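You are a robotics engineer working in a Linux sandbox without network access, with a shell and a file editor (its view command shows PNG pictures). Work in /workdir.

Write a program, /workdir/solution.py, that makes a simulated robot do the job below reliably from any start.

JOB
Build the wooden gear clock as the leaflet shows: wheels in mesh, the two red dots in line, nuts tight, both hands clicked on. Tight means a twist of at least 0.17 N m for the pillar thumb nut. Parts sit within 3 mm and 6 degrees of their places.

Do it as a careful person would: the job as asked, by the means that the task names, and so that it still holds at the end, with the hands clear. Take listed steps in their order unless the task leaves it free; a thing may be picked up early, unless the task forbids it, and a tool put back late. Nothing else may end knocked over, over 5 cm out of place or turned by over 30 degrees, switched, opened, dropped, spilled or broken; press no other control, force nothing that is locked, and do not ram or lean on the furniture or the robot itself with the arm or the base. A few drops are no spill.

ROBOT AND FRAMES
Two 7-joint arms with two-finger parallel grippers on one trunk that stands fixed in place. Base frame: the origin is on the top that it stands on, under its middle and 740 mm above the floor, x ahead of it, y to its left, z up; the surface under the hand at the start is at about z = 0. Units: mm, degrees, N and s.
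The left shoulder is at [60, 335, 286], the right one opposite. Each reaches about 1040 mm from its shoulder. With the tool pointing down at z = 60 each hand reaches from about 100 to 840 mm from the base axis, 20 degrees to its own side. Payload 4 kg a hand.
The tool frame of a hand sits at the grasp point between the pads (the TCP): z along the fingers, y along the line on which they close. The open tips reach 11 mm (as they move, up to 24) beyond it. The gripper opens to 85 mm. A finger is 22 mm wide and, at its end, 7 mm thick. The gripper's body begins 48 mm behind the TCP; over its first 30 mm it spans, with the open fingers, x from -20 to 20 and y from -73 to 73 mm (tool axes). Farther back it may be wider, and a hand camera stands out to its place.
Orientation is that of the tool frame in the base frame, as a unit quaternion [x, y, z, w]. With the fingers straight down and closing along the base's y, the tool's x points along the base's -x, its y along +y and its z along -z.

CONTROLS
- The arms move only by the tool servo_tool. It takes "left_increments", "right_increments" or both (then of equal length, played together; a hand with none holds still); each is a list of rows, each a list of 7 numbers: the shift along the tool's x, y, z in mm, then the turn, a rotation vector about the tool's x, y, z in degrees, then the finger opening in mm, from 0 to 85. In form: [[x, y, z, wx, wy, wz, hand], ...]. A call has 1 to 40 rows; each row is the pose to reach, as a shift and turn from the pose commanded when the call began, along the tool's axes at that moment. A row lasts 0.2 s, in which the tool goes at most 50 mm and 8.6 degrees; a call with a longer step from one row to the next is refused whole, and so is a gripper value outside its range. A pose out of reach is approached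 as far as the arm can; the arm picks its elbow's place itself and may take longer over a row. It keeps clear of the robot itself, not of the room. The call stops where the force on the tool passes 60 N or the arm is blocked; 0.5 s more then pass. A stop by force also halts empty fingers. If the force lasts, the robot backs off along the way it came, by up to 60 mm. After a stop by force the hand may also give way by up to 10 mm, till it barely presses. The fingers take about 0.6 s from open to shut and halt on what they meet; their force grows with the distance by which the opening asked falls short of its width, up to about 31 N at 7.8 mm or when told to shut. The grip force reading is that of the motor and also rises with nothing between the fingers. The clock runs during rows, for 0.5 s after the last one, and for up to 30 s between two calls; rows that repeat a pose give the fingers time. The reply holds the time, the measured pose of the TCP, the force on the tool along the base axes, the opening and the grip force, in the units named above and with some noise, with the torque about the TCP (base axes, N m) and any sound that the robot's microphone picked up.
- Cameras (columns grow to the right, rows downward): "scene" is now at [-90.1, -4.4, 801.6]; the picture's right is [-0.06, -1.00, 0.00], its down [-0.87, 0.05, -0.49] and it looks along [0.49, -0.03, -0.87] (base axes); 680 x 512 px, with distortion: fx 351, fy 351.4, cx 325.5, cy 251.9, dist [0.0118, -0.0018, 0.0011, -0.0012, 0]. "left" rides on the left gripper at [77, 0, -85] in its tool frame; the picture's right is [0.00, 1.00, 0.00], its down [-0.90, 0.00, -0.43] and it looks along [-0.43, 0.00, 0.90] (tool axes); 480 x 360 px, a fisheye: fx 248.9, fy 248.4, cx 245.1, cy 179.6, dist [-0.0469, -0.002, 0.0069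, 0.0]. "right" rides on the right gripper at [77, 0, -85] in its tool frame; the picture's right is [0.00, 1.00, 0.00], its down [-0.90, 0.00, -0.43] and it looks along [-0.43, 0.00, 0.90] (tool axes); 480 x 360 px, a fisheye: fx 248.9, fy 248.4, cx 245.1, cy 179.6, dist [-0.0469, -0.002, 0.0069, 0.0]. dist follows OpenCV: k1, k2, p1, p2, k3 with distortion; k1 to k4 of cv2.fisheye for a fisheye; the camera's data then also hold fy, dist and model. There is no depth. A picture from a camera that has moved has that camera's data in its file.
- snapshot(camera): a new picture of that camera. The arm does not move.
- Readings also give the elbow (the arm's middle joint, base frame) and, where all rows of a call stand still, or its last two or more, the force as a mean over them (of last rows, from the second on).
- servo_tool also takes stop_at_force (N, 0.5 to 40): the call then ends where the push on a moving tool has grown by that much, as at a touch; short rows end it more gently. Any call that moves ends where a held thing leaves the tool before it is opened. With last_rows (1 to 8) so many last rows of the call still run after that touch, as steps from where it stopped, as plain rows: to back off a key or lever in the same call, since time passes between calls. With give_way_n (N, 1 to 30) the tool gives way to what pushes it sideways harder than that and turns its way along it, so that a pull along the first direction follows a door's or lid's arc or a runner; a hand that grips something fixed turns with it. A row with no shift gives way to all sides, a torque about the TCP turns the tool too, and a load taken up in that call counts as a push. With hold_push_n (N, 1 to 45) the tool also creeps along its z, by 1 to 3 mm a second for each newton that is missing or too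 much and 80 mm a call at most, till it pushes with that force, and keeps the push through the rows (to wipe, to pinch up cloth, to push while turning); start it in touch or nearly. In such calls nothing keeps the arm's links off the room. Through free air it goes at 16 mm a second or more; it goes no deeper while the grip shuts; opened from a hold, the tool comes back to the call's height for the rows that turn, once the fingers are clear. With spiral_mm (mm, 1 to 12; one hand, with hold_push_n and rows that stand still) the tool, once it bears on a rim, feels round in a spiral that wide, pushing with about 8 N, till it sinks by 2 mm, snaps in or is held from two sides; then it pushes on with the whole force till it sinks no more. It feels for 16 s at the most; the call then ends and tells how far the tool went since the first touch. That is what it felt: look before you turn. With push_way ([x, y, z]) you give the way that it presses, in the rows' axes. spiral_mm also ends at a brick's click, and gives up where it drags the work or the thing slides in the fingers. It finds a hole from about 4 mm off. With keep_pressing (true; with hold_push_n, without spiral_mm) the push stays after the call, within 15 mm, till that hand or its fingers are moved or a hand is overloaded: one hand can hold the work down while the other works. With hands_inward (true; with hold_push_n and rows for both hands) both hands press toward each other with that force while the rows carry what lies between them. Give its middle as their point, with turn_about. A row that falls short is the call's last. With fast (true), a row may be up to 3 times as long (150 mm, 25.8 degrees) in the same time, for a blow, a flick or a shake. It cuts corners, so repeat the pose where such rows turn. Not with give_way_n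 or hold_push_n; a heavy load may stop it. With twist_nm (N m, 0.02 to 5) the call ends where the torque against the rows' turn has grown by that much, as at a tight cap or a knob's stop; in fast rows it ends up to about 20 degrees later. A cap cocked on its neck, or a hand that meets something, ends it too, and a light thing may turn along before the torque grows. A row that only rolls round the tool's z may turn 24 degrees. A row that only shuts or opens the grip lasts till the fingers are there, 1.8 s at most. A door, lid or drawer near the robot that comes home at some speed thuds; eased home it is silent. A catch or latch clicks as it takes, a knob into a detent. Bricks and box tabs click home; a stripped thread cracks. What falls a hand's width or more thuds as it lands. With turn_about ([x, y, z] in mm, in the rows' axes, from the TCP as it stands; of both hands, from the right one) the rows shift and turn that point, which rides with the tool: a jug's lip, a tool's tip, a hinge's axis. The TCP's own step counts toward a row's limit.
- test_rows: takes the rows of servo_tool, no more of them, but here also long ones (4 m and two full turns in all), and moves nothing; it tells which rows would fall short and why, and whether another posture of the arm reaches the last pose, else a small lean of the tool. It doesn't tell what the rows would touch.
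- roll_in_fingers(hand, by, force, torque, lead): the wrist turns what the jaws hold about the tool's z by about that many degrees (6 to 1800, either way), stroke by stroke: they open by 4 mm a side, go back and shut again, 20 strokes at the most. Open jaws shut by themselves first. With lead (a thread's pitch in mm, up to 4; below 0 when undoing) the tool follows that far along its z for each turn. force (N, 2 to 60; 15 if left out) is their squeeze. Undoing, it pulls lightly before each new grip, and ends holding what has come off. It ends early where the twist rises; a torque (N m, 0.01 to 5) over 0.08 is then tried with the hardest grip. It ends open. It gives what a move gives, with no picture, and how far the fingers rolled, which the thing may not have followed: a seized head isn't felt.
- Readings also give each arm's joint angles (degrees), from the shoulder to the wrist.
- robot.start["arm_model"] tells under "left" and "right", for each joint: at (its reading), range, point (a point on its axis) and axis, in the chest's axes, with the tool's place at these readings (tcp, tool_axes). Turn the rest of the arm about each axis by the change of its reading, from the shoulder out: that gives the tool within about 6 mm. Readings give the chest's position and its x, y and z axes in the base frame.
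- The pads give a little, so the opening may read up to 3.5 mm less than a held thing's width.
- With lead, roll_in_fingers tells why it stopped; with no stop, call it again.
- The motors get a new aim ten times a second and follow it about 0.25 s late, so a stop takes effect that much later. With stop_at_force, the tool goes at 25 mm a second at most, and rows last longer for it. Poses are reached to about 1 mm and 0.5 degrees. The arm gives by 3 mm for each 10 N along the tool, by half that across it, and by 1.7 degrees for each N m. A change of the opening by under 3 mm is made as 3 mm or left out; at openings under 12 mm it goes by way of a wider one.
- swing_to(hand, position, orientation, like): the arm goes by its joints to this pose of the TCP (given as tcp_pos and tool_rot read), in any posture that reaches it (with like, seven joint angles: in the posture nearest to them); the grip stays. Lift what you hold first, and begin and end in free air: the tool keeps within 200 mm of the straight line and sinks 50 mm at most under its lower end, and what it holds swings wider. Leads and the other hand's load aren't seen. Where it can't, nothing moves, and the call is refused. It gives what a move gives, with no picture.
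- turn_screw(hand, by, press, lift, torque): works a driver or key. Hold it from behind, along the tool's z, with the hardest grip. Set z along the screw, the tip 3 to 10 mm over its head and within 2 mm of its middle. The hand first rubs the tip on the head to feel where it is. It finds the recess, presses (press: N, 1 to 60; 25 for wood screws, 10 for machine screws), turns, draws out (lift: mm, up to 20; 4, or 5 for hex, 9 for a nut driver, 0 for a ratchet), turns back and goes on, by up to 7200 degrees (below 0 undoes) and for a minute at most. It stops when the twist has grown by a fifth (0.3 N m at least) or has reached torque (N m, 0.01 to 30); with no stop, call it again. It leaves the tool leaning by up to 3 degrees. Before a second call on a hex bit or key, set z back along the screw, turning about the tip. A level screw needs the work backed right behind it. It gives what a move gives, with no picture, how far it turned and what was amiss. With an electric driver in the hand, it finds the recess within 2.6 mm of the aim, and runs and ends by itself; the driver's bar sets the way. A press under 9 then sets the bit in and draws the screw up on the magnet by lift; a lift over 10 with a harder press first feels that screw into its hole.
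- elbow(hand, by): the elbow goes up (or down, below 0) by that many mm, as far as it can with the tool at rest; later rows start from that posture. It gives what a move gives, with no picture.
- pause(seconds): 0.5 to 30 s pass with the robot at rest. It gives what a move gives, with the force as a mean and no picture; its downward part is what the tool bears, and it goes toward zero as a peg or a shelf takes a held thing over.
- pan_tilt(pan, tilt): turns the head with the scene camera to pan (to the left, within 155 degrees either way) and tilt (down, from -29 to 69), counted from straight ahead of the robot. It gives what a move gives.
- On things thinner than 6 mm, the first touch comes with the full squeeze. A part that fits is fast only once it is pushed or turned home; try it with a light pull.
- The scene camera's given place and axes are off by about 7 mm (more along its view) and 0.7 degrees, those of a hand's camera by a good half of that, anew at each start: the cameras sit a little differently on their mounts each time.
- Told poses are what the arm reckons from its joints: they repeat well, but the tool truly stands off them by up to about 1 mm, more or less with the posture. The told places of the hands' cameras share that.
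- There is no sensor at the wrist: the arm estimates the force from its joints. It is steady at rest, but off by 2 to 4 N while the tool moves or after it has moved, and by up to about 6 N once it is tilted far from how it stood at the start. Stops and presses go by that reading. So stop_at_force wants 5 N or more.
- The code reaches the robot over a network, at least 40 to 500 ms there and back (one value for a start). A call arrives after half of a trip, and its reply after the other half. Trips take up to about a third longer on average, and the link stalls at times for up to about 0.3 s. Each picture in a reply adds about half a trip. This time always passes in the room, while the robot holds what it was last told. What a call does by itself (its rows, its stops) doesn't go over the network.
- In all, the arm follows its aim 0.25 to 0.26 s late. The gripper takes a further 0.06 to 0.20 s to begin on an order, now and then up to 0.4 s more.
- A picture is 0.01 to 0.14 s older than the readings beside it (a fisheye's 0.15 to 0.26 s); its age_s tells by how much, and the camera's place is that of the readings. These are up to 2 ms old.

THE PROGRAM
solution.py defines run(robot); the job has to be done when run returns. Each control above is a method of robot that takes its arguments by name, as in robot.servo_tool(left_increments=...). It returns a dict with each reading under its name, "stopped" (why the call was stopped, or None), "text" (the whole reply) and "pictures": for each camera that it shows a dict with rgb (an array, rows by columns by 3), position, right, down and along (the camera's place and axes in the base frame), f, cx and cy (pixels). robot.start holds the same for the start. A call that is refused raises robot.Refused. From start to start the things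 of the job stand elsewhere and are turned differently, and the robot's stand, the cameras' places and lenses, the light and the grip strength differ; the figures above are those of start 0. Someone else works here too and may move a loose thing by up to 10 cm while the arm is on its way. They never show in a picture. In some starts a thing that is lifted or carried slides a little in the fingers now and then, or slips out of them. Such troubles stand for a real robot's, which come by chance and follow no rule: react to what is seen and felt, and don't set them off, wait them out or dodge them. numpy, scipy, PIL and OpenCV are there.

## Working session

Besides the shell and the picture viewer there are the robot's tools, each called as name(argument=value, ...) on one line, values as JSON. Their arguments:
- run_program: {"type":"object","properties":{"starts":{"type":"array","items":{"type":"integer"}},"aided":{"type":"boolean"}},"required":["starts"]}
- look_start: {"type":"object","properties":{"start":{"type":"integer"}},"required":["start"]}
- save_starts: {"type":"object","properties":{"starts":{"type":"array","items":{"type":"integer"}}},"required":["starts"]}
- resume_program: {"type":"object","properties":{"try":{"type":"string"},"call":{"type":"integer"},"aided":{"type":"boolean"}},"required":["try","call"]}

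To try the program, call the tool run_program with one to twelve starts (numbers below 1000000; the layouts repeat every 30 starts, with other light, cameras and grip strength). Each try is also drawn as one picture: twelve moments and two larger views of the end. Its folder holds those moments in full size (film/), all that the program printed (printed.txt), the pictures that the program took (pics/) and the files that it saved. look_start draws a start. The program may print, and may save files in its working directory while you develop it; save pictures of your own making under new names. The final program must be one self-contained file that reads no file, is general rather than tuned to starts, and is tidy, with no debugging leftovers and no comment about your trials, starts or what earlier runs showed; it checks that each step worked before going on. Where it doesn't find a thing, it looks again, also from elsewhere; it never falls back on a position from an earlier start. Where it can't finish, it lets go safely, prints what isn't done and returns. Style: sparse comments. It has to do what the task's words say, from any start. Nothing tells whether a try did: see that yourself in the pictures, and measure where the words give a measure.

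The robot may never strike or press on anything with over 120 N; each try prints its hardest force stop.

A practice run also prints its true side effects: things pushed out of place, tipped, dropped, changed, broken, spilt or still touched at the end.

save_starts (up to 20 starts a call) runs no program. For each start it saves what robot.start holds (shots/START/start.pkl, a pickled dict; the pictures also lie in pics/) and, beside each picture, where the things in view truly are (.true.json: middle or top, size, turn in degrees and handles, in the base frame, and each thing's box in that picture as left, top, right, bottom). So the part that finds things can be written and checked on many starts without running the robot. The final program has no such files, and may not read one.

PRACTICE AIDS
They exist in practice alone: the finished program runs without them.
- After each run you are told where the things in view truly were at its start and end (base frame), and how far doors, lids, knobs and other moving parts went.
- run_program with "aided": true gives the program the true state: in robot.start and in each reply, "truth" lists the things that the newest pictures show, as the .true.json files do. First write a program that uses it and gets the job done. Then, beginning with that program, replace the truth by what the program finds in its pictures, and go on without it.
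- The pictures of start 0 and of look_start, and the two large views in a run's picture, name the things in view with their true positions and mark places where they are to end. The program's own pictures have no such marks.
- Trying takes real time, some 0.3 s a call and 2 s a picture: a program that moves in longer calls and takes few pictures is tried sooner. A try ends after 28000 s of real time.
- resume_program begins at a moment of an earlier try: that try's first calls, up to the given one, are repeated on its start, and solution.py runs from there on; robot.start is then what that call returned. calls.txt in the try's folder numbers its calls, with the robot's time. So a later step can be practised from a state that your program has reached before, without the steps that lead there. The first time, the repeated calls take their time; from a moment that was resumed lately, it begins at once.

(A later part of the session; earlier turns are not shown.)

```bash
cd /workdir/dev; cat head.py shapes.py
```

```text
"""Builds the wooden gear clock with two arms, guided by the cameras and by touch."""
import math
from dataclasses import dataclass, replace
from functools import lru_cache

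import cv2
import numpy as np
from scipy.ndimage import gaussian_filter1d
from scipy.spatial.transform import Rotation

UP = np.array([0., 0., 1.])


class Trouble(Exception):
    """A step did not work as expected."""


def wrap(angle, period=360.):
    return (angle + period / 2) % period - period / 2


def heading(angle):
    a = np.radians(angle)
    return np.stack([np.cos(a), np.sin(a), 0 * a], -1)


def bearing(vector):
    return math.degrees(math.atan2(vector[1], vector[0]))


def apart(a, b):
    return math.hypot(a[0] - b[0], a[1] - b[1])


def unit(v):
    return v / (np.linalg.norm(v, axis=-1, keepdims=True) + 1e-12)


def at_height(point, z):
    return np.array([point[0], point[1], z], float)


def turn(vector):
    """Rotation matrix of a rotation vector in degrees."""
    return cv2.Rodrigues(np.radians(np.asarray(vector, float)))[0]


def turn_vector(matrix):
    return Rotation.from_matrix(matrix).as_rotvec(degrees=True)




# ---------------------------------------------------------------- the parts

def circle(radius, z, centre=(0., 0.)):
    """Points on an edge, each with the stretch of edge that it stands for."""
    n = int(np.clip(radius * 4, 16, 160))
    angles = np.arange(n) * 360 / n
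    return np.hstack([heading(angles) * radius + [*centre, z], heading(angles + 90) * 2 * np.pi * radius / n])


def segment(a, b):
    a, b = np.array(a, float), np.array(b, float)
    n = max(2, round(np.linalg.norm(b - a) / 1.5))
    return np.hstack([a + np.outer((np.arange(n) + .5) / n, b - a), np.tile((b - a) / n, (n, 1))])


@dataclass(frozen=True)
class Drum:
    radius: float
    low: float
    high: float
    bore: float = 0.
    centre: tuple = (0., 0.)
    smooth: bool = True


@dataclass(eq=False)
class Shape:
    """A part as drums about upright axes, with its foot at z = 0 and any pointer or dot along x."""
    name: str
    drums: list
    rims: list          # (radius, z) of the round edges about its axis
    marks: list = ()    # the edges that show how it is turned
    period: float = 0.  # the turn after which the marks repeat
    skin: list = ()     # (material, radius, z) of bands on its surface
    floors: tuple = ()  # heights at which it may rest
    grip: tuple = ()    # the width between the pads and the lowest that the finger tips may go
    tint: tuple = ()    # for a part that may lie on its side: weights of log red, green and blue that make it stand out

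    def __post_init__(self):
        self.edges = np.vstack([circle(*rim) for rim in self.rims] + list(self.marks))
        self.radius = max(d.radius for d in self.drums)
        self.height = max(d.high for d in self.drums)


@dataclass(eq=False)
class Part:
    shape: Shape
    pos: np.ndarray
    axes: np.ndarray
    score: float = 0.

    @property
    def spin(self):
        return bearing(self.axes[:, 0])

    @property
    def tilt(self):
        return math.degrees(math.acos(np.clip(self.axes[2, 2], -1, 1)))

    @property
    def middle(self):
        return self.point([0, 0, self.shape.height / 2])

    def point(self, local):
        return self.pos + np.asarray(local, float) @ self.axes.T

    def moved(self, shift, twist=(0, 0, 0)):
        """Shifted, and turned about its middle."""
        spin = turn(twist)
        return replace(self, pos=self.middle + shift + spin @ (self.pos - self.middle), axes=spin @ self.axes)

    def within(self, pos, axes):
        """The part as seen from the frame at `pos` with these axes."""
        return replace(self, pos=(self.pos - pos) @ axes, axes=axes.T @ self.axes)

    def carried(self, pos, axes):
        """The reverse of `within`."""
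        return replace(self, pos=pos + axes @ self.pos, axes=axes @ self.axes)

    def distance(self, points):
        """How far the points are from the part's drums; below 0 inside."""
        local = (np.atleast_2d(points) - self.pos) @ self.axes
        gaps = []
        for drum in self.shape.drums:
            radial = np.hypot(*(local[:, :2] - drum.centre).T)
            across = np.maximum(radial - drum.radius, drum.bore - radial if drum.bore else -np.inf)
            gaps.append(np.maximum(across, np.maximum(drum.low - local[:, 2], local[:, 2] - drum.high)))
        return np.min(gaps, axis=0)

    def holds(self, point):
        return self.distance(point)[0] < 2

    def hides(self, points, eye):
        points, eye = (points - self.pos) @ self.axes, (eye - self.pos) @ self.axes
        way = eye - points
        way[:, 2] += 1e-9
        hidden = np.zeros(len(points), bool)
        for drum in self.shape.drums:
            ends = np.sort((np.array([drum.low + .1, drum.high - .1]) - points[:, 2:]) / way[:, 2:], axis=1).clip(0, 1)
            off = points[:, :2] - drum.centre
            closest = np.clip(-(off * way[:, :2]).sum(1) / ((way[:, :2] ** 2).sum(1) + 1e-9), *ends.T)
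            radii = np.linalg.norm(off[:, None] + np.c_[ends, closest][..., None] * way[:, None, :2], axis=2)
            hidden |= (ends[:, 1] > ends[:, 0]) & (radii.min(1) < drum.radius - .1) & (radii.max(1) > drum.bore + .1)
        return hidden

    def outline(self, eye):
        """The edges and the flanks of the drums as seen from `eye`."""
        pieces, local = [self.shape.edges], (eye - self.pos) @ self.axes
        for drum in self.shape.drums:
            away = apart(local, drum.centre)
            if drum.smooth and drum.high - drum.low > 4 and away > drum.radius * 1.2:
                for side in (-1, 1):
                    angle = bearing(local[:2] - drum.centre) + side * math.degrees(math.acos(drum.radius / away))
                    flank = heading(angle)[:2] * drum.radius + drum.centre
                    pieces.append(segment([*flank, drum.low], [*flank, drum.high]))
        edges = np.vstack(pieces)
        return self.point(edges[:, :3]), edges[:, 3:] @ self.axes.T


def upright(shape, pos, spin=0.):
    return Part(shape, np.array(pos, float), turn([0, 0, spin]))


def core(part):
    return replace(part, shape=replace(part.shape, marks=())) if part.shape.marks else part


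def spokes(count, inner, outer, width, z, end_width=None):
    """Both sides of evenly spread teeth, spokes or pointers."""
    ends = np.array([[inner, width / 2, z], [outer, (end_width or width) / 2, z]])
    return [segment(*(ends * [1, side, 1]) @ turn([0, 0, k * 360 / count]).T)
            for k in range(count) for side in (-1, 1)]


# Ranges of log(red / green), log(green / blue) and log brightness against the picture's median.
BRASS = (-.15, .3), (.34, 2), (-2, 2)
COPPER = (.25, .7), (.05, .45), (-2, 1)
MAPLE = (-.1, .13), (.07, .32), (-.4, 2)
BLACK = (-.08, .08), (-.1, .13), (-3, -.1)
YELLOW, RED = (.2, .8, -1), (1, -.9, -.1)

PLATE_TOP = 31.
DOT = heading(0.) * 66
HOLE = heading(135.) * 60
STUDS = [heading(angle) * 92.5 for angle in (-45., 75., -165.)]

POST = Shape('centre post', [Drum(9, 31, 32.5), Drum(4.65, 32.5, 67)], [(9, 32.5), (4.65, 32.5), (4.65, 67)])
STUD = Shape('stud', [Drum(3, 31, 69)], [(3, 31), (2.6, 69.3)])
PIN_HOLE = Shape('pin hole', [Drum(5, 30, 31)], [(5, 31)])
PLATE = Shape('back plate',
              [Drum(112, 15, 31, smooth=False), *POST.drums] + [Drum(3, 31, 69, centre=tuple(s[:2])) for s in STUDS],
              [(112, 31), *POST.rims],
              marks=[circle(5, 31, DOT[:2]), circle(5, 31, HOLE[:2])] + [circle(3, 31, s[:2]) for s in STUDS],
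              period=360, floors=(0,))
CANNON = Shape('cannon pinion', [Drum(17.5, 0, 8.5, smooth=False), Drum(7.7, 8.5, 45), Drum(7, 45, 52)],
               [(4.3, 52), (6.8, 52), (7.7, 45), (7.7, 8.5)], marks=spokes(10, 12, 16, 3.8, 8.5), period=36,
               skin=[(COPPER, 10, 8.6), (COPPER, 7.8, 22), (COPPER, 7.8, 38)],
               floors=(0, 15, 31), grip=(15.4, 24), tint=RED)
PIN = Shape('arbor pin', [Drum(4.65, 0, 8), Drum(9, 8, 9.8), Drum(4.65, 9.8, 35.5)],
            [(4.5, 35.2), (9, 9.6), (4.65, 9.8), (4.5, .5)],
            skin=[(BRASS, 4.7, 17), (BRASS, 4.7, 29), (BRASS, 6.5, 9.9)],
            floors=(0, 13, 31), grip=(9.3, 13), tint=YELLOW)
MINUTE_WHEEL = Shape('minute wheel', [Drum(47.5, 0, 8.2, smooth=False), Drum(15, 8.2, 20.2, smooth=False)],
                     [(32.8, 8.3), (4.9, 20.3)], marks=spokes(30, 42.5, 46, 4.4, 8.3) + spokes(5, 19, 31, 9, 8.3),
                     period=72, skin=[(MAPLE, 37, 8.3), (COPPER, 7.5, 20.3)], floors=(0, 12, 20, 31), grip=(29, 10))
PINION = Shape('minute pinion', MINUTE_WHEEL.drums, [], marks=spokes(8, 9.5, 13, 3.6, 20.3), period=45)
HOUR_WHEEL = Shape('hour wheel', [Drum(50.5, 0, 8.2, smooth=False), Drum(12.35, 8.2, 29), Drum(11.25, 29, 35)],
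                   [(35.8, 8.3), (18.3, 8.3), (12.35, 8.6), (12.2, 29), (11.25, 35), (8.15, 35)],
                   marks=spokes(32, 45.5, 49, 4.4, 8.3) + spokes(4, 20, 34, 9, 8.3), period=90,
                   skin=[(MAPLE, 40, 8.3)], floors=(0, 12, 20, 31), grip=(24, 12))
PILLAR = Shape('ring pillar', [Drum(8.6, 0, 24)], [(8.6, 24), (3.4, 24), (8.6, 0), (3.4, 0)],
               skin=[(COPPER, 6, 24), (COPPER, 6, 0), (COPPER, 8.7, 12)],
               floors=(0, 13.5, 31), grip=(17.2, 7), tint=RED)
RING = Shape('chapter ring', [Drum(104.9, 0, 6, bore=79.8, smooth=False)], [(104.9, 6), (79.8, 6)],
             marks=[circle(7, 6, (92.5, 0))] + [circle(3.5, 6, s[:2]) for s in STUDS], period=360,
             skin=[(MAPLE, 84, 6)], floors=(12, 20), grip=(25.1, -4))
NUT = Shape('thumb nut', [Drum(10.8, 0, 11)], [(10.85, 11), (3, 11), (10.75, 0), (3, 0)],
            skin=[(BRASS, 7, 11), (BRASS, 7, 0), (BRASS, 10.9, 5.5)],
            floors=(0, 13.5, 31), grip=(21.2, 2), tint=YELLOW)
SHORT_HAND = Shape('short hand', [Drum(15.5, 0, 6)], [(15.5, 6), (11, 6), (15.5, .3)],
                   marks=spokes(1, 16, 58, 10, 6, end_width=2), period=360,
                   skin=[(BLACK, 13.2, 6)], floors=(0, 12, 20, 31), grip=(31, .7))
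LONG_HAND = Shape('long hand', [Drum(11.5, 0, 6)], [(11.4, 6), (6.9, 6), (11.5, .3)],
                  marks=spokes(1, 12, 85, 8, 6, end_width=2), period=360,
                  skin=[(BLACK, 9.2, 6)], floors=(0, 12, 20, 31), grip=(22.5, .7))
PAD_EDGES = [([11, 49.45, -22], [11, 49.45, 4]), ([11, 44.27, -23], [11, 44.27, 4]),
             ([11, 45, -26.65], [11, 49, -26.65]), ([11, 44, 7.45], [11, 48, 7.45]),
             ([-8, 42.6, 10.43], [6, 42.6, 10.43]), ([-11, 42.83, -15], [-11, 42.83, 6])]
PADS = Shape('open finger pads', [Drum(0, 0, 0)], [],
             [segment(*np.multiply(ends, [1, side, 1])) for ends in PAD_EDGES for side in (1, -1)])


def joined(parts):
    """The plate with the parts that sit on it, given in its frame, as one shape."""
    drums, marks = list(PLATE.drums), list(PLATE.marks)
    for part in parts:
        x, y, z = part.pos
        drums += [replace(d, low=d.low + z, high=d.high + z, centre=(x, y)) for d in part.shape.drums]
        edges = (part if part.shape is RING else core(part)).shape.edges
        marks.append(np.hstack([part.point(edges[:, :3]), edges[:, 3:] @ part.axes.T]))
    return replace(PLATE, drums=drums, marks=marks)
```

```bash
cd /workdir/dev; cat vision.py
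```

```text
# ---------------------------------------------------------------- seeing

SURE = .4
GRID = 1.5
GROUND = np.stack(np.meshgrid(np.arange(40, 640, GRID), np.arange(-640, 640, GRID), 0), -1)[:, :, 0].astype(np.float32)


def gripper_boxes(gap):
    """The fingers and what lies behind them, as (low, high) corners in the tool frame."""
    tip, half = tip_reach(gap), gap / 2
    finger = [([-11, half, tip - 38], [11, half + 7.2, tip]),
              ([-8, half + 2, tip - 38], [8, half + 11, tip - 7]),
              ([-14, half + 2, tip - 58], [14, half + 16, tip - 35]),
              ([-14, half + 2, tip - 58], [14, half + 31, tip - 42]),
              ([-20, 0, -110], [20, max(52, half + 31), min(-48, tip - 55)])]
    boxes = np.array(finger, float)
    return np.vstack([boxes, np.sort(boxes * [1, -1, 1], axis=1), [[[-38, -43, -160], [38, 43, -72]]]])


def sample(image, uv):
    shape = uv.shape[:-1]
    uv = uv.astype(np.float32).reshape(-1, shape[-1], 2)
    values = cv2.remap(image, uv, None, cv2.INTER_LINEAR, borderMode=cv2.BORDER_REPLICATE)
    return values.reshape(*shape, *image.shape[2:])


def grain(rgb, blur):
    """Per pixel, how clearly an edge runs there, as the cosine and sine of twice its normal's angle."""
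    tone = np.log(cv2.GaussianBlur(rgb, (0, 0), blur) + 25)
    tone += 1.5 * (tone - tone.mean(2, keepdims=True))
    dv, du = np.gradient(tone, axis=(0, 1))
    uu, vv, uv = (du * du).sum(2), (dv * dv).sum(2), (du * dv).sum(2)
    scale = .7 * (uu + vv) + .6 * cv2.GaussianBlur(uu + vv, (0, 0), 1.5 * blur + 1) + (.045 / (blur + .7)) ** 2
    return np.dstack([(uu - vv) / scale, 2 * uv / scale]).astype(np.float32)


class Picture:
    def __init__(self, data, hand=None):
        self.rgb = np.asarray(data['rgb'], np.float32)
        self.fisheye = data.get('model') == 'fisheye'
        self.focal = np.array([data['f'], data.get('fy', data['f'])], float)
        self.centre = np.array([data['cx'], data['cy']], float)
        self.dist = np.array(data.get('dist', np.zeros(5)), float)
        axes = Rotation.from_matrix(np.array([data['right'], data['down'], data['along']]).T).as_matrix()
        self.told = np.array(data['position'], float), axes
        self.hand = hand
        self.tool = hand and (hand.pos, hand.axes, hand.gap)
        self.fields = {}
        self.grey = self.neutral() if hand else 0.

    def neutral(self):
        """The log colour of a mid grey, with the cast taken from the grey finger pads."""
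        gap = self.tool[2]
        pads = self.pads().point([[11, side * (gap / 2 + 4.4), tip_reach(gap) - back]
                                  for side in (1, -1) for back in range(12, 33, 4)])
        cast = np.median(np.log(sample(self.rgb, self.project(pads)) + 10), axis=0)
        return cast - cast.mean() + np.median(np.log(self.rgb[20:200:4, 60:420:4] + 10).mean(2))

    def camera(self, mount=None):
        """The camera's place and axes, corrected by how it really sits on the hand."""
        if mount is None:
            mount = self.hand.mount if self.hand else np.zeros(6)
        place, axes = self.told
        return place + axes @ mount[:3], axes @ turn(mount[3:])

    @property
    def eye(self):
        return self.camera()[0]

    def project(self, points, mount=None):
        place, axes = self.camera(mount)
        local = (points - place) @ axes
        flat, k = local[..., :2], self.dist
        radius = np.sqrt((flat ** 2).sum(-1)) + 1e-9
        if self.fisheye:
            angle = np.arctan2(radius, local[..., 2])
            scale = angle * np.polyval([*k[3::-1], 1], angle ** 2) / radius
        else:
            depth = np.maximum(local[..., 2], 1)
            scale = np.polyval([k[1], k[0], 1], np.minimum(radius / depth, 2) ** 2) / depth
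        return flat * scale[..., None] * self.focal + self.centre

    def shows(self, points, others=()):
        seen, eye = self.covers(self.project(points)), self.eye
        if self.hand:
            pos, axes, gap = self.tool
            local = ((points - pos) @ axes)[:, None, None]
            boxes = gripper_boxes(gap) + [[-1, -.3, -1], [1, .3, 1]]
            ends = (boxes - local) / ((eye - pos) @ axes - local + 1e-9)
            seen &= ~(np.maximum(ends.min(2).max(2), 0) < np.minimum(ends.max(2).min(2), 1)).any(1)
        for other in others:
            seen &= ~other.hides(points, eye)
        return seen

    def grain(self, blur):
        blur = min((.8, 1.4, 2.4, 4.), key=lambda b: abs(math.log(b / blur)))
        if blur not in self.fields:
            self.fields[blur] = grain(self.rgb, blur)
        return self.fields[blur]

    def plan(self, z):
        """The work area at height z as seen from straight above, and where the picture covers it."""
        uv = self.project(GROUND + np.float32(z * UP))
        return sample(self.rgb, uv), self.covers(uv)

    def covers(self, uv):
        inside = ((uv > 5) & (uv < np.array(self.rgb.shape[1::-1]) - 6)).all(-1)
        return inside & (np.linalg.norm(uv - self.centre, axis=-1) < 240) if self.fisheye else inside

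    def trace(self, part, others=()):
        """The part's visible edge points, with their normals and lengths in the picture."""
        points, along = part.outline(self.eye)
        seen = self.shows(points, [part, *others]) | (part.shape is PADS)
        points, along = points[seen], along[seen]
        step = self.project(points + along / 2) - self.project(points - along / 2)
        return points, unit(step)[:, ::-1] * [1, -1], np.linalg.norm(step, axis=1)

    def pads(self):
        return Part(PADS, *self.tool[:2])

    def pixels_per_mm(self, point):
        return self.focal[0] / np.linalg.norm(point - self.eye)

    def nearest_edges(self, points, normals, reach):
        """Where the picture has an edge beside each point, and how much to trust it."""
        offsets = np.arange(-reach - 2, reach + 2.01, .5)
        line = self.project(points)[:, None] + offsets[:, None] * normals[:, None]
        beside = normals[:, None, ::-1] * [.8, -.8]
        profile = sum(sample(self.rgb, line + side * beside) for side in (-1, 0, 1)) / 3
        slope = 2 * np.linalg.norm(gaussian_filter1d(profile, 1.3, axis=1, order=1), axis=2)[:, 3:-3]
        offsets, before, here, after = offsets[4:-4], slope[:, :-2], slope[:, 1:-1], slope[:, 2:]
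        merit = np.where((here >= before) & (here > after), np.sqrt(here) * np.exp(-(offsets / reach) ** 2), 0)
        best = np.arange(len(points)), merit.argmax(1)
        offset = offsets[best[1]] + .25 * (before - after)[best] / np.minimum((before + after - 2 * here)[best], -1e-6)
        trust = np.where(merit[best] > 0, here[best] ** 2 / (here[best] ** 2 + 25), 0)
        return self.project(points) + np.clip(offset, -reach, reach)[:, None] * normals, trust


def match(part, pictures, shifts=np.zeros((1, 3)), blur=.5, others=()):
    """How well the part's edges fit the pictures at each of the shifts; near 0 for no likeness."""
    total, length = np.zeros(len(shifts)), 0.
    for picture in pictures:
        points, normals, lengths = picture.trace(part, others)
        if len(points) < 8:
            continue
        field = picture.grain(blur * picture.pixels_per_mm(part.middle))
        doubled = np.c_[normals[:, 0] ** 2 - normals[:, 1] ** 2, 2 * normals[:, 0] * normals[:, 1]]
        total += (sample(field, picture.project(points + shifts[:, None])) * doubled).sum(2) @ lengths
        length += lengths.sum()
    return total / (length + 25)


def lattice(reach, step, ways=np.eye(3)[:2]):
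    ticks = np.arange(-(reach // step), reach // step + 1) * step
    return np.stack(np.meshgrid(*[ticks] * len(ways)), -1).reshape(-1, len(ways)) @ ways


def slide(part, pictures, reach, step, others=(), ways=np.eye(3)[:2]):
    """The part shifted to where it fits best."""
    shifts = lattice(reach, step, ways)
    scores = match(part, pictures, shifts, step * .6, others)
    return replace(part.moved(shifts[scores.argmax()]), score=scores.max())


def refine(part, pictures, slack, others=(), frame=np.eye(3), reaches=(3, 2, 1.5), mount_slack=0.):
    """Fits the part to the edges. `slack` is how far it may be off: three shifts and three turns in `frame`.

    With `mount_slack`, the camera's seat on the hand is fitted as well.
    """
    hand = pictures[0].hand
    slack = np.r_[slack, np.zeros(6) + mount_slack]
    free, state = np.flatnonzero(slack), np.zeros(12)
    mount = hand.mount if hand else np.zeros(6)

    def placed(x):
        return part.moved(frame @ x[:3], frame @ x[3:6])

    def misses(x):
        now = placed(x)
        return np.concatenate([((picture.project((pads or now).point(local), mount + x[6:]) - found) * normals).sum(1)
                               for picture, pads, local, normals, found, _ in pairs])

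    for reach in reaches:
        pairs = []
        for picture in pictures:
            for pads in [None, picture.pads()] if slack[6:].any() else [None]:
                now = pads or placed(state)
                points, normals, lengths = picture.trace(now, others)
                if len(points) >= 8:
                    found, trust = picture.nearest_edges(points, normals, 1.5 if pads else reach)
                    pairs.append((picture, pads, (points - now.pos) @ now.axes, normals, found, trust * lengths.clip(0, 3)))
        if not pairs:
            return replace(part, score=0.)
        trust, miss = np.concatenate([pair[-1] for pair in pairs]), misses(state)
        slopes = np.array([misses(state + .01 * np.eye(12)[i]) - miss for i in free]).T * 100
        step = np.zeros(len(free))
        for spread in reach * np.array([.6, .4, .3, .25, .25]):
            weighted = slopes.T * trust / (1 + ((miss + slopes @ step) / spread) ** 2)
            step = -np.linalg.solve(weighted @ slopes + np.diag(slack[free] ** -2.),
                                    weighted @ miss + state[free] / slack[free] ** 2)
        state[free] += step
        if hand:
            hand.mount = mount + state[6:]
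    part = placed(state)
    return replace(part, score=match(part, pictures, others=others)[0])


MOUNT_SLACK = (4, 4, 4, .6, .6, .6)


def seat_camera(picture):
    """Finds how the camera sits on the hand from where it sees the open fingers."""
    hand, axes = picture.hand, picture.told[1]
    pads = picture.pads()
    for reach, step in ((16, 2), (2, .5)):
        pads = slide(pads, [picture], reach, step, ways=axes.T)
    hand.mount = hand.mount - np.r_[(pads.pos - picture.pads().pos) @ axes, 0, 0, 0]
    return refine(picture.pads(), [picture], np.zeros(6), reaches=(2.5, 2, 1.5, 1.5), mount_slack=MOUNT_SLACK).score


def peaks(field, least, count):
    top = (field >= cv2.dilate(field, np.ones((9, 9)))) & (field > least)
    return GROUND[top][np.argsort(-field[top])[:count]].astype(float)


def round_faces(shape, pictures, floor):
    """Places where the first of the shape's rims, and those level with it, may be."""
    z = shape.rims[0][1]
    reach = round(shape.rims[0][0] / GRID) + 3
    u, v = np.meshgrid(*[np.arange(-reach, reach + 1) * GRID] * 2)
    band = sum(np.exp(-((np.hypot(u, v) - r) / 1.2) ** 2) for r, level in shape.rims if level == z)
    twice = 2 * np.arctan2(v, u)
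    total = weight = 0
    for picture in pictures:
        rgb, covered = picture.plan(floor + z)
        field = grain(rgb, .7) * covered[..., None]
        total = total + sum(cv2.filter2D(field[..., i], -1, band * wave(twice) / band.sum())
                            for i, wave in enumerate((np.cos, np.sin)))
        weight = weight + covered
    return [upright(shape, at_height(p, floor)) for p in peaks(np.float32(total / np.sqrt(weight + .5)), .2, 6)]


def tinted_spots(shape, picture):
    rgb, covered = picture.plan(20)
    tone = cv2.GaussianBlur(np.log(rgb + 25) @ np.float32(shape.tint), (0, 0), 1.5)
    standout = cv2.morphologyEx(tone, cv2.MORPH_TOPHAT, np.ones((21, 21)))
    return peaks(cv2.GaussianBlur(standout, (0, 0), 3) * covered, .12, 5) + 20 * UP


def material_share(part, picture, others=()):
    """How much of the part's visible surface has the colour that it should."""
    shares = []
    for material, radius, z in part.shape.skin:
        points = part.point(circle(radius, z)[:, :3])
        points = points[picture.shows(points, [part, *others])]
        if len(points) > 3:
            red, green, blue = (np.log(sample(picture.rgb, picture.project(points)) + 10) - picture.grey).T
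            traits = np.array([red - green, green - blue, (red + green + blue) / 3]).T
            low, high = np.array(material).T
            shares.append(np.exp(-(((traits - traits.clip(low, high)) / [.05, .06, .2]) ** 2).sum(1)).mean())
    return np.mean(shares) if shares else 0.


def rated(part, pictures, others=()):
    share = max(material_share(part, picture, others) for picture in pictures) if part.shape.skin else 1.
    return replace(part, score=match(part, pictures, others=others)[0] * (.35 + .65 * min(1., share / .7)))


def nearest_views(pictures, point, count=3):
    showing = [picture for picture in pictures if picture.shows(point[None])[0]] or pictures
    return sorted(showing, key=lambda picture: np.linalg.norm(picture.eye - point))[:count]


def redness(pictures, points, others=()):
    """How red each of the points looks, in the pictures that show it."""
    total = weight = 0
    for picture in pictures:
        seen = picture.shows(points, others)
        total += (np.log(sample(picture.rgb, picture.project(points)) + 10) - picture.grey) @ [1, -1, 0] * seen
        weight += seen
    return total / np.maximum(weight, 1)


def spun(part, pictures, others=()):
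    """The part spun about its axis to where its marks fit."""
    angles = np.arange(0, part.shape.period, 2.)
    if part.shape is RING:
        scores = gaussian_filter1d(redness(pictures, part.point(heading(angles) * 92.5 + 6 * UP)), 1.5, mode='wrap')
    else:
        scores = [match(part.moved(0, part.axes[:, 2] * angle), pictures[:2], blur=.8, others=others)[0]
                  for angle in angles]
    return part.moved(0, part.axes[:, 2] * angles[np.argmax(scores)])


def settle(part, pictures, others=(), slack=(3, 3, 4, 2, 2, 2), reach=4):
    """The part fitted to the pictures from a guess that is a few millimetres off and turned anyhow."""
    slack = np.array(slack, float)
    fitted = refine(slide(core(part), pictures, reach, 1, others), pictures, slack, others)
    if part.shape.marks:
        fitted = refine(spun(replace(fitted, shape=part.shape), pictures, others), pictures, slack, others)
    return rated(fitted, pictures, others)


def distinct(parts):
    """The best of each group of parts that claim the same place, best first."""
    kept = []
    for part in sorted(parts, key=lambda p: -p.score):
        if all(apart(part.middle, other.middle) > 14 for other in kept):
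            kept.append(part)
    return kept


def standing(shape, pictures, others=()):
    plain = replace(shape, marks=())
    guesses = [guess for floor in shape.floors for guess in round_faces(plain, pictures, floor)]
    guesses = distinct(settle(guess, nearest_views(pictures, guess.middle), others) for guess in guesses)
    return [settle(replace(guess, shape=shape), nearest_views(pictures, guess.middle), others) for guess in guesses[:5]]


def lying(shape, pictures, spot, eye, others=()):
    """The best fit of the shape on its side, somewhere on the ray from `eye` through `spot`."""
    radius, guesses = (shape.radius + shape.drums[-1].radius) / 2, []
    plain, even = replace(shape, marks=()), len(shape.drums) == 1
    for floor in (0, 12, PLATE_TOP):
        middle = eye + (spot - eye) * (eye[2] - floor - radius) / (eye[2] - spot[2])
        views = nearest_views(pictures, middle)
        for angle in range(0, 180 if even else 360, 20):
            axes = turn([0, 0, angle]) @ turn([0, 90 if even else 102, 0])
            guesses.append((slide(Part(plain, middle - axes[:, 2] * shape.height / 2, axes), views, 9, 1.5, others), views))
    guesses.sort(key=lambda guess: -guess[0].score)
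    slack = np.array([4, 4, 6, 25, 25, 25.])
    fits = [rated(refine(guess, views, slack, others, reaches=(5, 4, 3, 2, 1.5)), views, others) for guess, views in guesses[:6]]
    return replace(max(fits, key=lambda fit: fit.score), shape=shape)


def detect(shape, pictures, wanted=1, others=()):
    """Where the pictures seem to show this shape, best first."""
    def free(part):
        return not any(other.holds(part.middle) for other in others)

    found = list(filter(free, standing(shape, pictures, others)))
    sure = [part.middle for part in found if part.score > SURE]
    if shape.tint and len(sure) < wanted:
        tried = sure + [other.middle for other in others]
        for picture in pictures:
            for spot in tinted_spots(shape, picture):
                if all(np.linalg.norm(np.cross(unit(spot - picture.eye), p - picture.eye)) > 14 for p in tried):
                    found.append(lying(shape, pictures, spot, picture.eye, others))
                    tried += [found[-1].middle] if found[-1].score > SURE else []
    return distinct(filter(free, found))
```

```bash
cd /workdir/dev; cat motion.py grips.py
```

```text
# ---------------------------------------------------------------- arms

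CAMERA_PLACE = np.array([77., 0., -85.])
WRIST_BACK = 310.
REACH = (258., 705.)
SAFE_HEIGHT = 122.
FORWARD_LIMIT = 500.


def tool_axes(yaw, pitch=0.):
    """Fingers down with the camera behind the heading `yaw`; pitch swings the tips toward that heading."""
    return turn([0, 0, yaw]) @ turn([0, 180 - pitch, 0])


def tip_reach(gap):
    """How far the finger tips stand beyond the TCP at this opening."""
    return math.sqrt(57.15 ** 2 - (gap / 2 - 6) ** 2) - 33.15


class Hand:
    def __init__(self, robot, side):
        self.robot, self.side = robot, side
        self.sign = 1 if side == 'left' else -1
        start = robot.start
        self.shoulder = np.array(start['chest position']) + start['arm_model'][side]['point'][1]
        self.mount = np.zeros(6)
        self.parked = False
        self.sounds = []
        self.read(start)
        self.aim = self.pos, self.axes
        self.opening = min(85., self.gap)

    def read(self, reply):
        self.pos = np.array(reply[self.side + '_tcp_pos'], float)
        self.axes = Rotation.from_quat(reply[self.side + '_tool_rot']).as_matrix()
        self.force = np.array(reply[self.side + '_ft_force'], float)
        self.gap = reply[self.side + '_finger_gap']
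        self.joints = reply[self.side + '_joint angles']
        self.stopped = reply['stopped']
        self.sounds += [line for line in reply['text'].splitlines() if line.startswith('heard')]

    def wrist(self, pos, yaw, pitch):
        return pos - WRIST_BACK * tool_axes(yaw, pitch)[:, 2] - self.shoulder

    @property
    def pitch(self):
        axes = self.aim[1]
        return math.degrees(math.atan2(axes[:, 2] @ np.cross(axes[:, 1], UP), -axes[2, 2]))

    @property
    def yaw(self):
        """The tool's heading, counted on through the range of the last joint."""
        pos, axes = self.aim
        rolled = self.joints[6] + self.joints[4] * math.cos(math.radians(self.joints[5]))
        rough = bearing(pos - WRIST_BACK * axes[:, 2] - self.shoulder) + self.sign * (180 - rolled)
        return rough + wrap(bearing(axes[:, 1]) - 90 - rough)

    def reaches(self, pos, yaw, pitch):
        wrist = self.wrist(pos, yaw, pitch)
        if not (REACH[0] < np.linalg.norm(wrist) < REACH[1] and 20 < self.sign * (yaw - bearing(wrist)) < 340):
            return False
        camera = pos + tool_axes(yaw, pitch) @ CAMERA_PLACE
        return apart(camera, self.shoulder) > 92 and apart(pos, self.shoulder) > 70 and math.hypot(*wrist[:2]) > 200

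    def rows(self, poses):
        start, axes = self.aim
        return [[*map(float, axes.T @ (p - start)), *map(float, turn_vector(axes.T @ r)), float(self.opening)]
                for p, r in poses]

    def play(self, poses, gap=None, **options):
        """Runs through (position, axes) poses and keeps track of where the arm is now aimed."""
        self.opening = self.opening if gap is None else gap
        start = self.aim[0]
        self.read(self.robot.servo_tool(**{self.side + '_increments': self.rows(poses)}, **options))
        pos, axes = poses[-1]
        if self.stopped:
            way = unit(pos - start)
            pos = start + way * (way @ (self.pos - start))
        shift, twist = self.pos - pos, turn_vector(self.axes @ axes.T)
        lost = np.linalg.norm(shift) > 1.8 or np.linalg.norm(twist) > 1.1 or 'hold_push_n' in options
        share = 1. if lost else .2
        self.aim = pos + share * shift, turn(share * twist) @ axes

    def line(self, pos, axes=None, step=30., **options):
        """A short straight move, `step` mm a row."""
        start, first = self.aim
        twist = np.zeros(3) if axes is None else turn_vector(axes @ first.T)
        n = min(40, max(1, math.ceil(np.linalg.norm(pos - start) / step), math.ceil(np.linalg.norm(twist) / 8)))
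        self.play([(start + t * (pos - start), turn(t * twist) @ first) for t in np.arange(1, n + 1) / n], **options)

    def shift(self, by, **options):
        self.line(self.aim[0] + by, **options)

    def turn_about(self, point, angle, sink=0., **options):
        """Turns the tool about the upright line through `point`."""
        pos, axes = self.aim
        n = math.ceil(abs(angle) / 8)
        spins = [(t, turn(UP * angle * t)) for t in np.arange(1, n + 1) / n]
        self.play([(point + spin @ (pos - point) - t * sink * UP, spin @ axes) for t, spin in spins], **options)

    def roll(self, angle, **options):
        """Turns the tool about its own axis, clockwise from above."""
        pos, axes = self.aim
        n = math.ceil(abs(angle) / 23)
        self.play([(pos, axes @ turn(UP * angle * k / n)) for k in range(1, n + 1)], **options)

    def set_gap(self, gap):
        self.play([self.aim], gap=gap)

    def take_over(self, reply):
        self.read(reply)
        self.aim = self.pos, self.axes

    def look(self):
        self.read(self.robot.pause(seconds=.5))
        return Picture(self.robot.snapshot(camera=self.side)['pictures'][self.side], self)

    def route(self, pos, yaw, pitch, via):
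        """Poses up to the height `via`, across with the wrist kept off the shoulder, and down."""
        start, yaw0, pitch0 = self.aim[0], self.yaw, self.pitch
        first, last = at_height(start, max(start[2], via)), at_height(pos, max(pos[2], via))
        wrist0, wrist1 = self.wrist(first, yaw0, pitch0), self.wrist(last, yaw, pitch)
        nearest = min(REACH[0] + 10, np.linalg.norm(wrist0), np.linalg.norm(wrist1))
        narrowest = min(220, math.hypot(*wrist0[:2]), math.hypot(*wrist1[:2]))
        roll0, roll1 = yaw0 - bearing(wrist0), yaw - bearing(wrist1)
        shares = np.linspace(0, 1, 81)[1:]
        dense = [(start + t * (first - start), yaw0, pitch0) for t in shares[3::4]]
        for t in shares:
            wrist, lean = wrist0 + t * (wrist1 - wrist0), pitch0 + t * (pitch - pitch0)
            wrist[2] = first[2] + t * (last[2] - first[2]) + WRIST_BACK * math.cos(math.radians(lean)) - self.shoulder[2]
            least = max(narrowest, math.sqrt(max(0., nearest ** 2 - wrist[2] ** 2)))
            wrist[:2] *= max(1., least / math.hypot(*wrist[:2]))
            way = bearing(wrist) + roll0 + t * (roll1 - roll0)
            dense.append((self.shoulder + wrist + WRIST_BACK * tool_axes(way, lean)[:, 2], way, lean))
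        dense += [(last + t * (pos - last), yaw, pitch) for t in shares[3::4]]
        poses, kept = [], (start, yaw0, pitch0)
        for i, (here, ahead) in enumerate(zip(dense, dense[1:])):
            far = np.linalg.norm(ahead[0] - kept[0]) > 42 or math.hypot(ahead[1] - kept[1], ahead[2] - kept[2]) > 7.9
            corner = i in (19, 99) and np.linalg.norm(here[0] - kept[0]) > 5
            if far or corner:
                kept = here
                poses.append((here[0], tool_axes(here[1], here[2])))
        return poses + [(pos, tool_axes(yaw, pitch))]

    def can_travel(self, pos, yaw, pitch, via):
        poses = self.route(pos, yaw, pitch, via)
        poses = poses[::-math.ceil(len(poses) / 40)][::-1]
        try:
            return 'fall short' not in self.robot.test_rows(**{self.side + '_increments': self.rows(poses)})['text']
        except self.robot.Refused:
            return False

    def travel(self, pos, yaw, pitch, via, gap=None):
        """A move through free air."""
        self.parked = False
        for attempt in range(4):
            poses = self.route(pos, yaw, pitch, via)
            calls = math.ceil(len(poses) / 20) if abs(yaw - self.yaw) > 165 else math.ceil(len(poses) / 40)
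            for part in np.array_split(np.arange(len(poses)), calls):
                self.play([poses[i] for i in part], gap=gap)
                if self.stopped or np.linalg.norm(self.pos - poses[part[-1]][0]) > 8:
                    break
            if np.linalg.norm(self.pos - pos) < 3 and np.linalg.norm(turn_vector(self.axes.T @ poses[-1][1])) < 1.5:
                return
            if self.stopped and 'force' in self.stopped:
                break
        raise Trouble(f'the {self.side} arm did not get to {pos.round()}')

    def turned_for(self, pos, yaw):
        """The same heading, counted so that it lies in the range of the last joint."""
        middle = bearing(pos - self.shoulder) + self.sign * 180
        return middle + wrap(yaw - middle)

    def park(self):
        """Out of the way, high up on its own side and with the elbow up."""
        if self.parked:
            return
        pos, yaw = np.array([330., self.sign * 470, 360]), self.sign * 90
        if abs(self.joints[0]) < 90 and abs(self.joints[2]) < 50 and self.can_travel(pos, yaw, 0, 200):
            self.travel(pos, yaw, 0, 200, gap=85)
        else:
            self.shift(UP * max(1., pos[2] - self.pos[2]), gap=85)
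            self.take_over(self.robot.swing_to(hand=self.side, position=pos.tolist(),
                                               orientation=Rotation.from_matrix(tool_axes(yaw)).as_quat().tolist(),
                                               like=[self.sign * 25, 5, 0, 95, 0, 80, 115]))
        self.parked = True

    def view(self, point, distance, slant=15., yaw=None):
        """A picture of `point` from about this distance, `slant` degrees off the tool's axis."""
        ray, options = np.array([-math.sin(math.radians(slant)), 0, math.cos(math.radians(slant))]), []
        wanted = self.yaw if yaw is None else yaw
        for pitch in (0, -10, 10, -20, 20, -30, 30, -40):
            for way in wanted + np.arange(-180, 180, 15):
                axes = tool_axes(way, pitch)
                back = max(distance, (SAFE_HEIGHT - point[2] + (axes @ CAMERA_PLACE)[2]) / -(axes @ ray)[2])
                pos = point - axes @ (CAMERA_PLACE + back * ray)
                way = self.turned_for(pos, way)
                if back < 450 and self.reaches(pos, way, pitch) and pos[0] < FORWARD_LIMIT:
                    options.append((abs(way - wanted) + 5 * abs(pitch), pos, way, pitch))
        for _, pos, way, pitch in sorted(options, key=lambda option: option[0])[:25]:
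            if self.can_travel(pos, way, pitch, SAFE_HEIGHT):
                self.travel(pos, way, pitch, SAFE_HEIGHT, gap=85)
                return self.look()
        raise Trouble(f'the {self.side} arm cannot look at {point.round()}')


# ---------------------------------------------------------------- grips

@dataclass
class Pose:
    pos: np.ndarray
    axes: np.ndarray
    yaw: float
    pitch: float


def box_points(low, high):
    size = max(5., np.max(high - low) / 6)
    ticks = [np.linspace(a, b, math.ceil((b - a) / size) + 1) for a, b in zip(low, high)]
    points = np.stack(np.meshgrid(*ticks), -1).reshape(-1, 3)
    return points[((points == low) | (points == high)).any(1)]


@lru_cache
def gripper_points(gap):
    camera = CAMERA_PLACE + [[-30, -20, -30], [20, 20, 12]]
    wrist = np.array([[-46., -46, -340], [50, 46, -160]])
    return np.vstack([box_points(*box) for box in (*gripper_boxes(gap), camera, wrist)])


def clearance(pose, gap, obstacles, backdrop):
    """The room between the hand and the parts, the boards and the leaflet that leans behind them."""
    local = gripper_points(round(gap))
    points = pose.pos + local @ pose.axes.T
    room = points[local[:, 2] < -12, 2].min() - 14
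    if abs(pose.pitch) > 15:
        room = min(room, (backdrop + .55 * points[:, 2] - points[:, 0]).min())
    low = points[points[:, 2] < 110]
    return min([room] + [part.distance(low).min() for part in obstacles if len(low)])


def is_upright(part):
    return part.tilt < 20


def lowest_point(part):
    lean = math.sin(math.radians(part.tilt))
    return min(part.point(UP * z)[2] - d.radius * lean for d in part.shape.drums for z in (d.low, d.high))


def grips_on(part):
    """(cost, pose) for each way to take the part."""
    width, lowest = part.shape.grip
    axis, tip = part.axes[:, 2], tip_reach(width)
    if part.shape is RING:
        ways = [(angle + side, part.point(heading(angle) * 92.35) - part.pos)
                for angle in np.arange(0., 360, 15) for side in (-90, 90)]
        ways, pitches = [(part.spin + yaw, off) for yaw, off in ways], (0, -10, 10)
    elif part.shape.period == 360:
        ways, pitches = [(part.spin, 0), (part.spin + 180, 0)], (0, -8, 8, -16)
    elif is_upright(part):
        ways = [(yaw, 0) for yaw in np.arange(0., 360, 7.5)]
        pitches = (0, -8, 8, -16, 16, -24, 24, -32, 32, -40, 40, -48)
    else:
        ways, pitches = [(bearing(axis), 0), (bearing(axis) + 180, 0)], range(-65, 45, 5)
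    for yaw, off in ways:
        for pitch in pitches:
            axes = tool_axes(yaw, pitch)
            across, along = axes[:, 0], axes[:, 2]
            lean = math.degrees(math.asin(np.clip(across @ axis, -1, 1)))
            if along @ axis > .15:
                continue
            # The corner of the pads that is nearest to the foot goes down to `lowest`.
            corner = part.pos + off + axis * lowest
            if is_upright(part):
                sideways = 11 * max(0., 1 - abs(lean) / 25)
                corner -= np.sign(lean) * sideways * (across - axis * (across @ axis))
            pos = corner + np.sign(lean) * 11 * across - tip * along
            if not is_upright(part):
                lift = unit(UP - axis * axis[2])
                floor = max(lowest_point(part) + 1.5, part.middle[2] - 9)
                pos += lift * (floor - (pos + tip * along)[2] + 11 * abs(across[2])) / lift[2]
            yield abs(pitch) + abs(lean), Pose(pos, axes, yaw, pitch)


def in_grip(part, pos, axes):
    """The part in the tool frame, once the pads have centred and squared it."""
    held = part.within(pos, axes)
    axis = held.axes[:, 2]
    held = held.moved(0, np.degrees(np.cross(axis, unit(axis * [1, 0, 1]))))
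    sideways = math.copysign(92.35, held.pos[1]) if part.shape is RING else 0.
    return replace(held, pos=np.array([held.pos[0], sideways, held.pos[2]]))


def pose_for(held, goal, yaw, period=0.):
    """The tool pose, headed about `yaw`, that puts the held part at the goal; its spin counts modulo `period`."""
    axis = held.axes[:, 2]
    pitch = math.degrees(math.atan2(-axis[0], -axis[2]))
    axes = tool_axes(yaw, pitch)
    axes = turn(np.degrees(np.cross(axes @ axis, goal.axes[:, 2]))) @ axes
    spin = wrap(goal.spin - bearing(axes @ held.axes[:, 0]), period) if period else 0.
    axes = turn(UP * spin) @ axes
    return Pose(goal.pos - axes @ held.pos, axes, yaw + spin, pitch)


def clutter(part, pose, gap, picture):
    """How unlike the rest of the surface it looks where the finger tips come down."""
    floor = lowest_point(part)
    tips = [[x, side * (gap / 2 + y), tip_reach(gap)] for x in range(-12, 13, 4) for y in (1, 5, 9) for side in (1, -1)]
    under = (pose.pos + tips @ pose.axes.T) * [1, 1, 0] + floor * UP
    around = at_height(part.middle, floor) + heading(np.arange(0., 360, 10)) * (part.shape.radius + 7)
    tones = []
    for points in (under, around):
        points = points[picture.shows(points, [part])]
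        if len(points) < 5:
            return 0.
        tones.append(-np.diff(np.log(sample(picture.rgb, picture.project(points)) + 10)))
    return np.mean(np.linalg.norm(tones[0] - np.median(tones[1], axis=0), axis=1) > .16)
```

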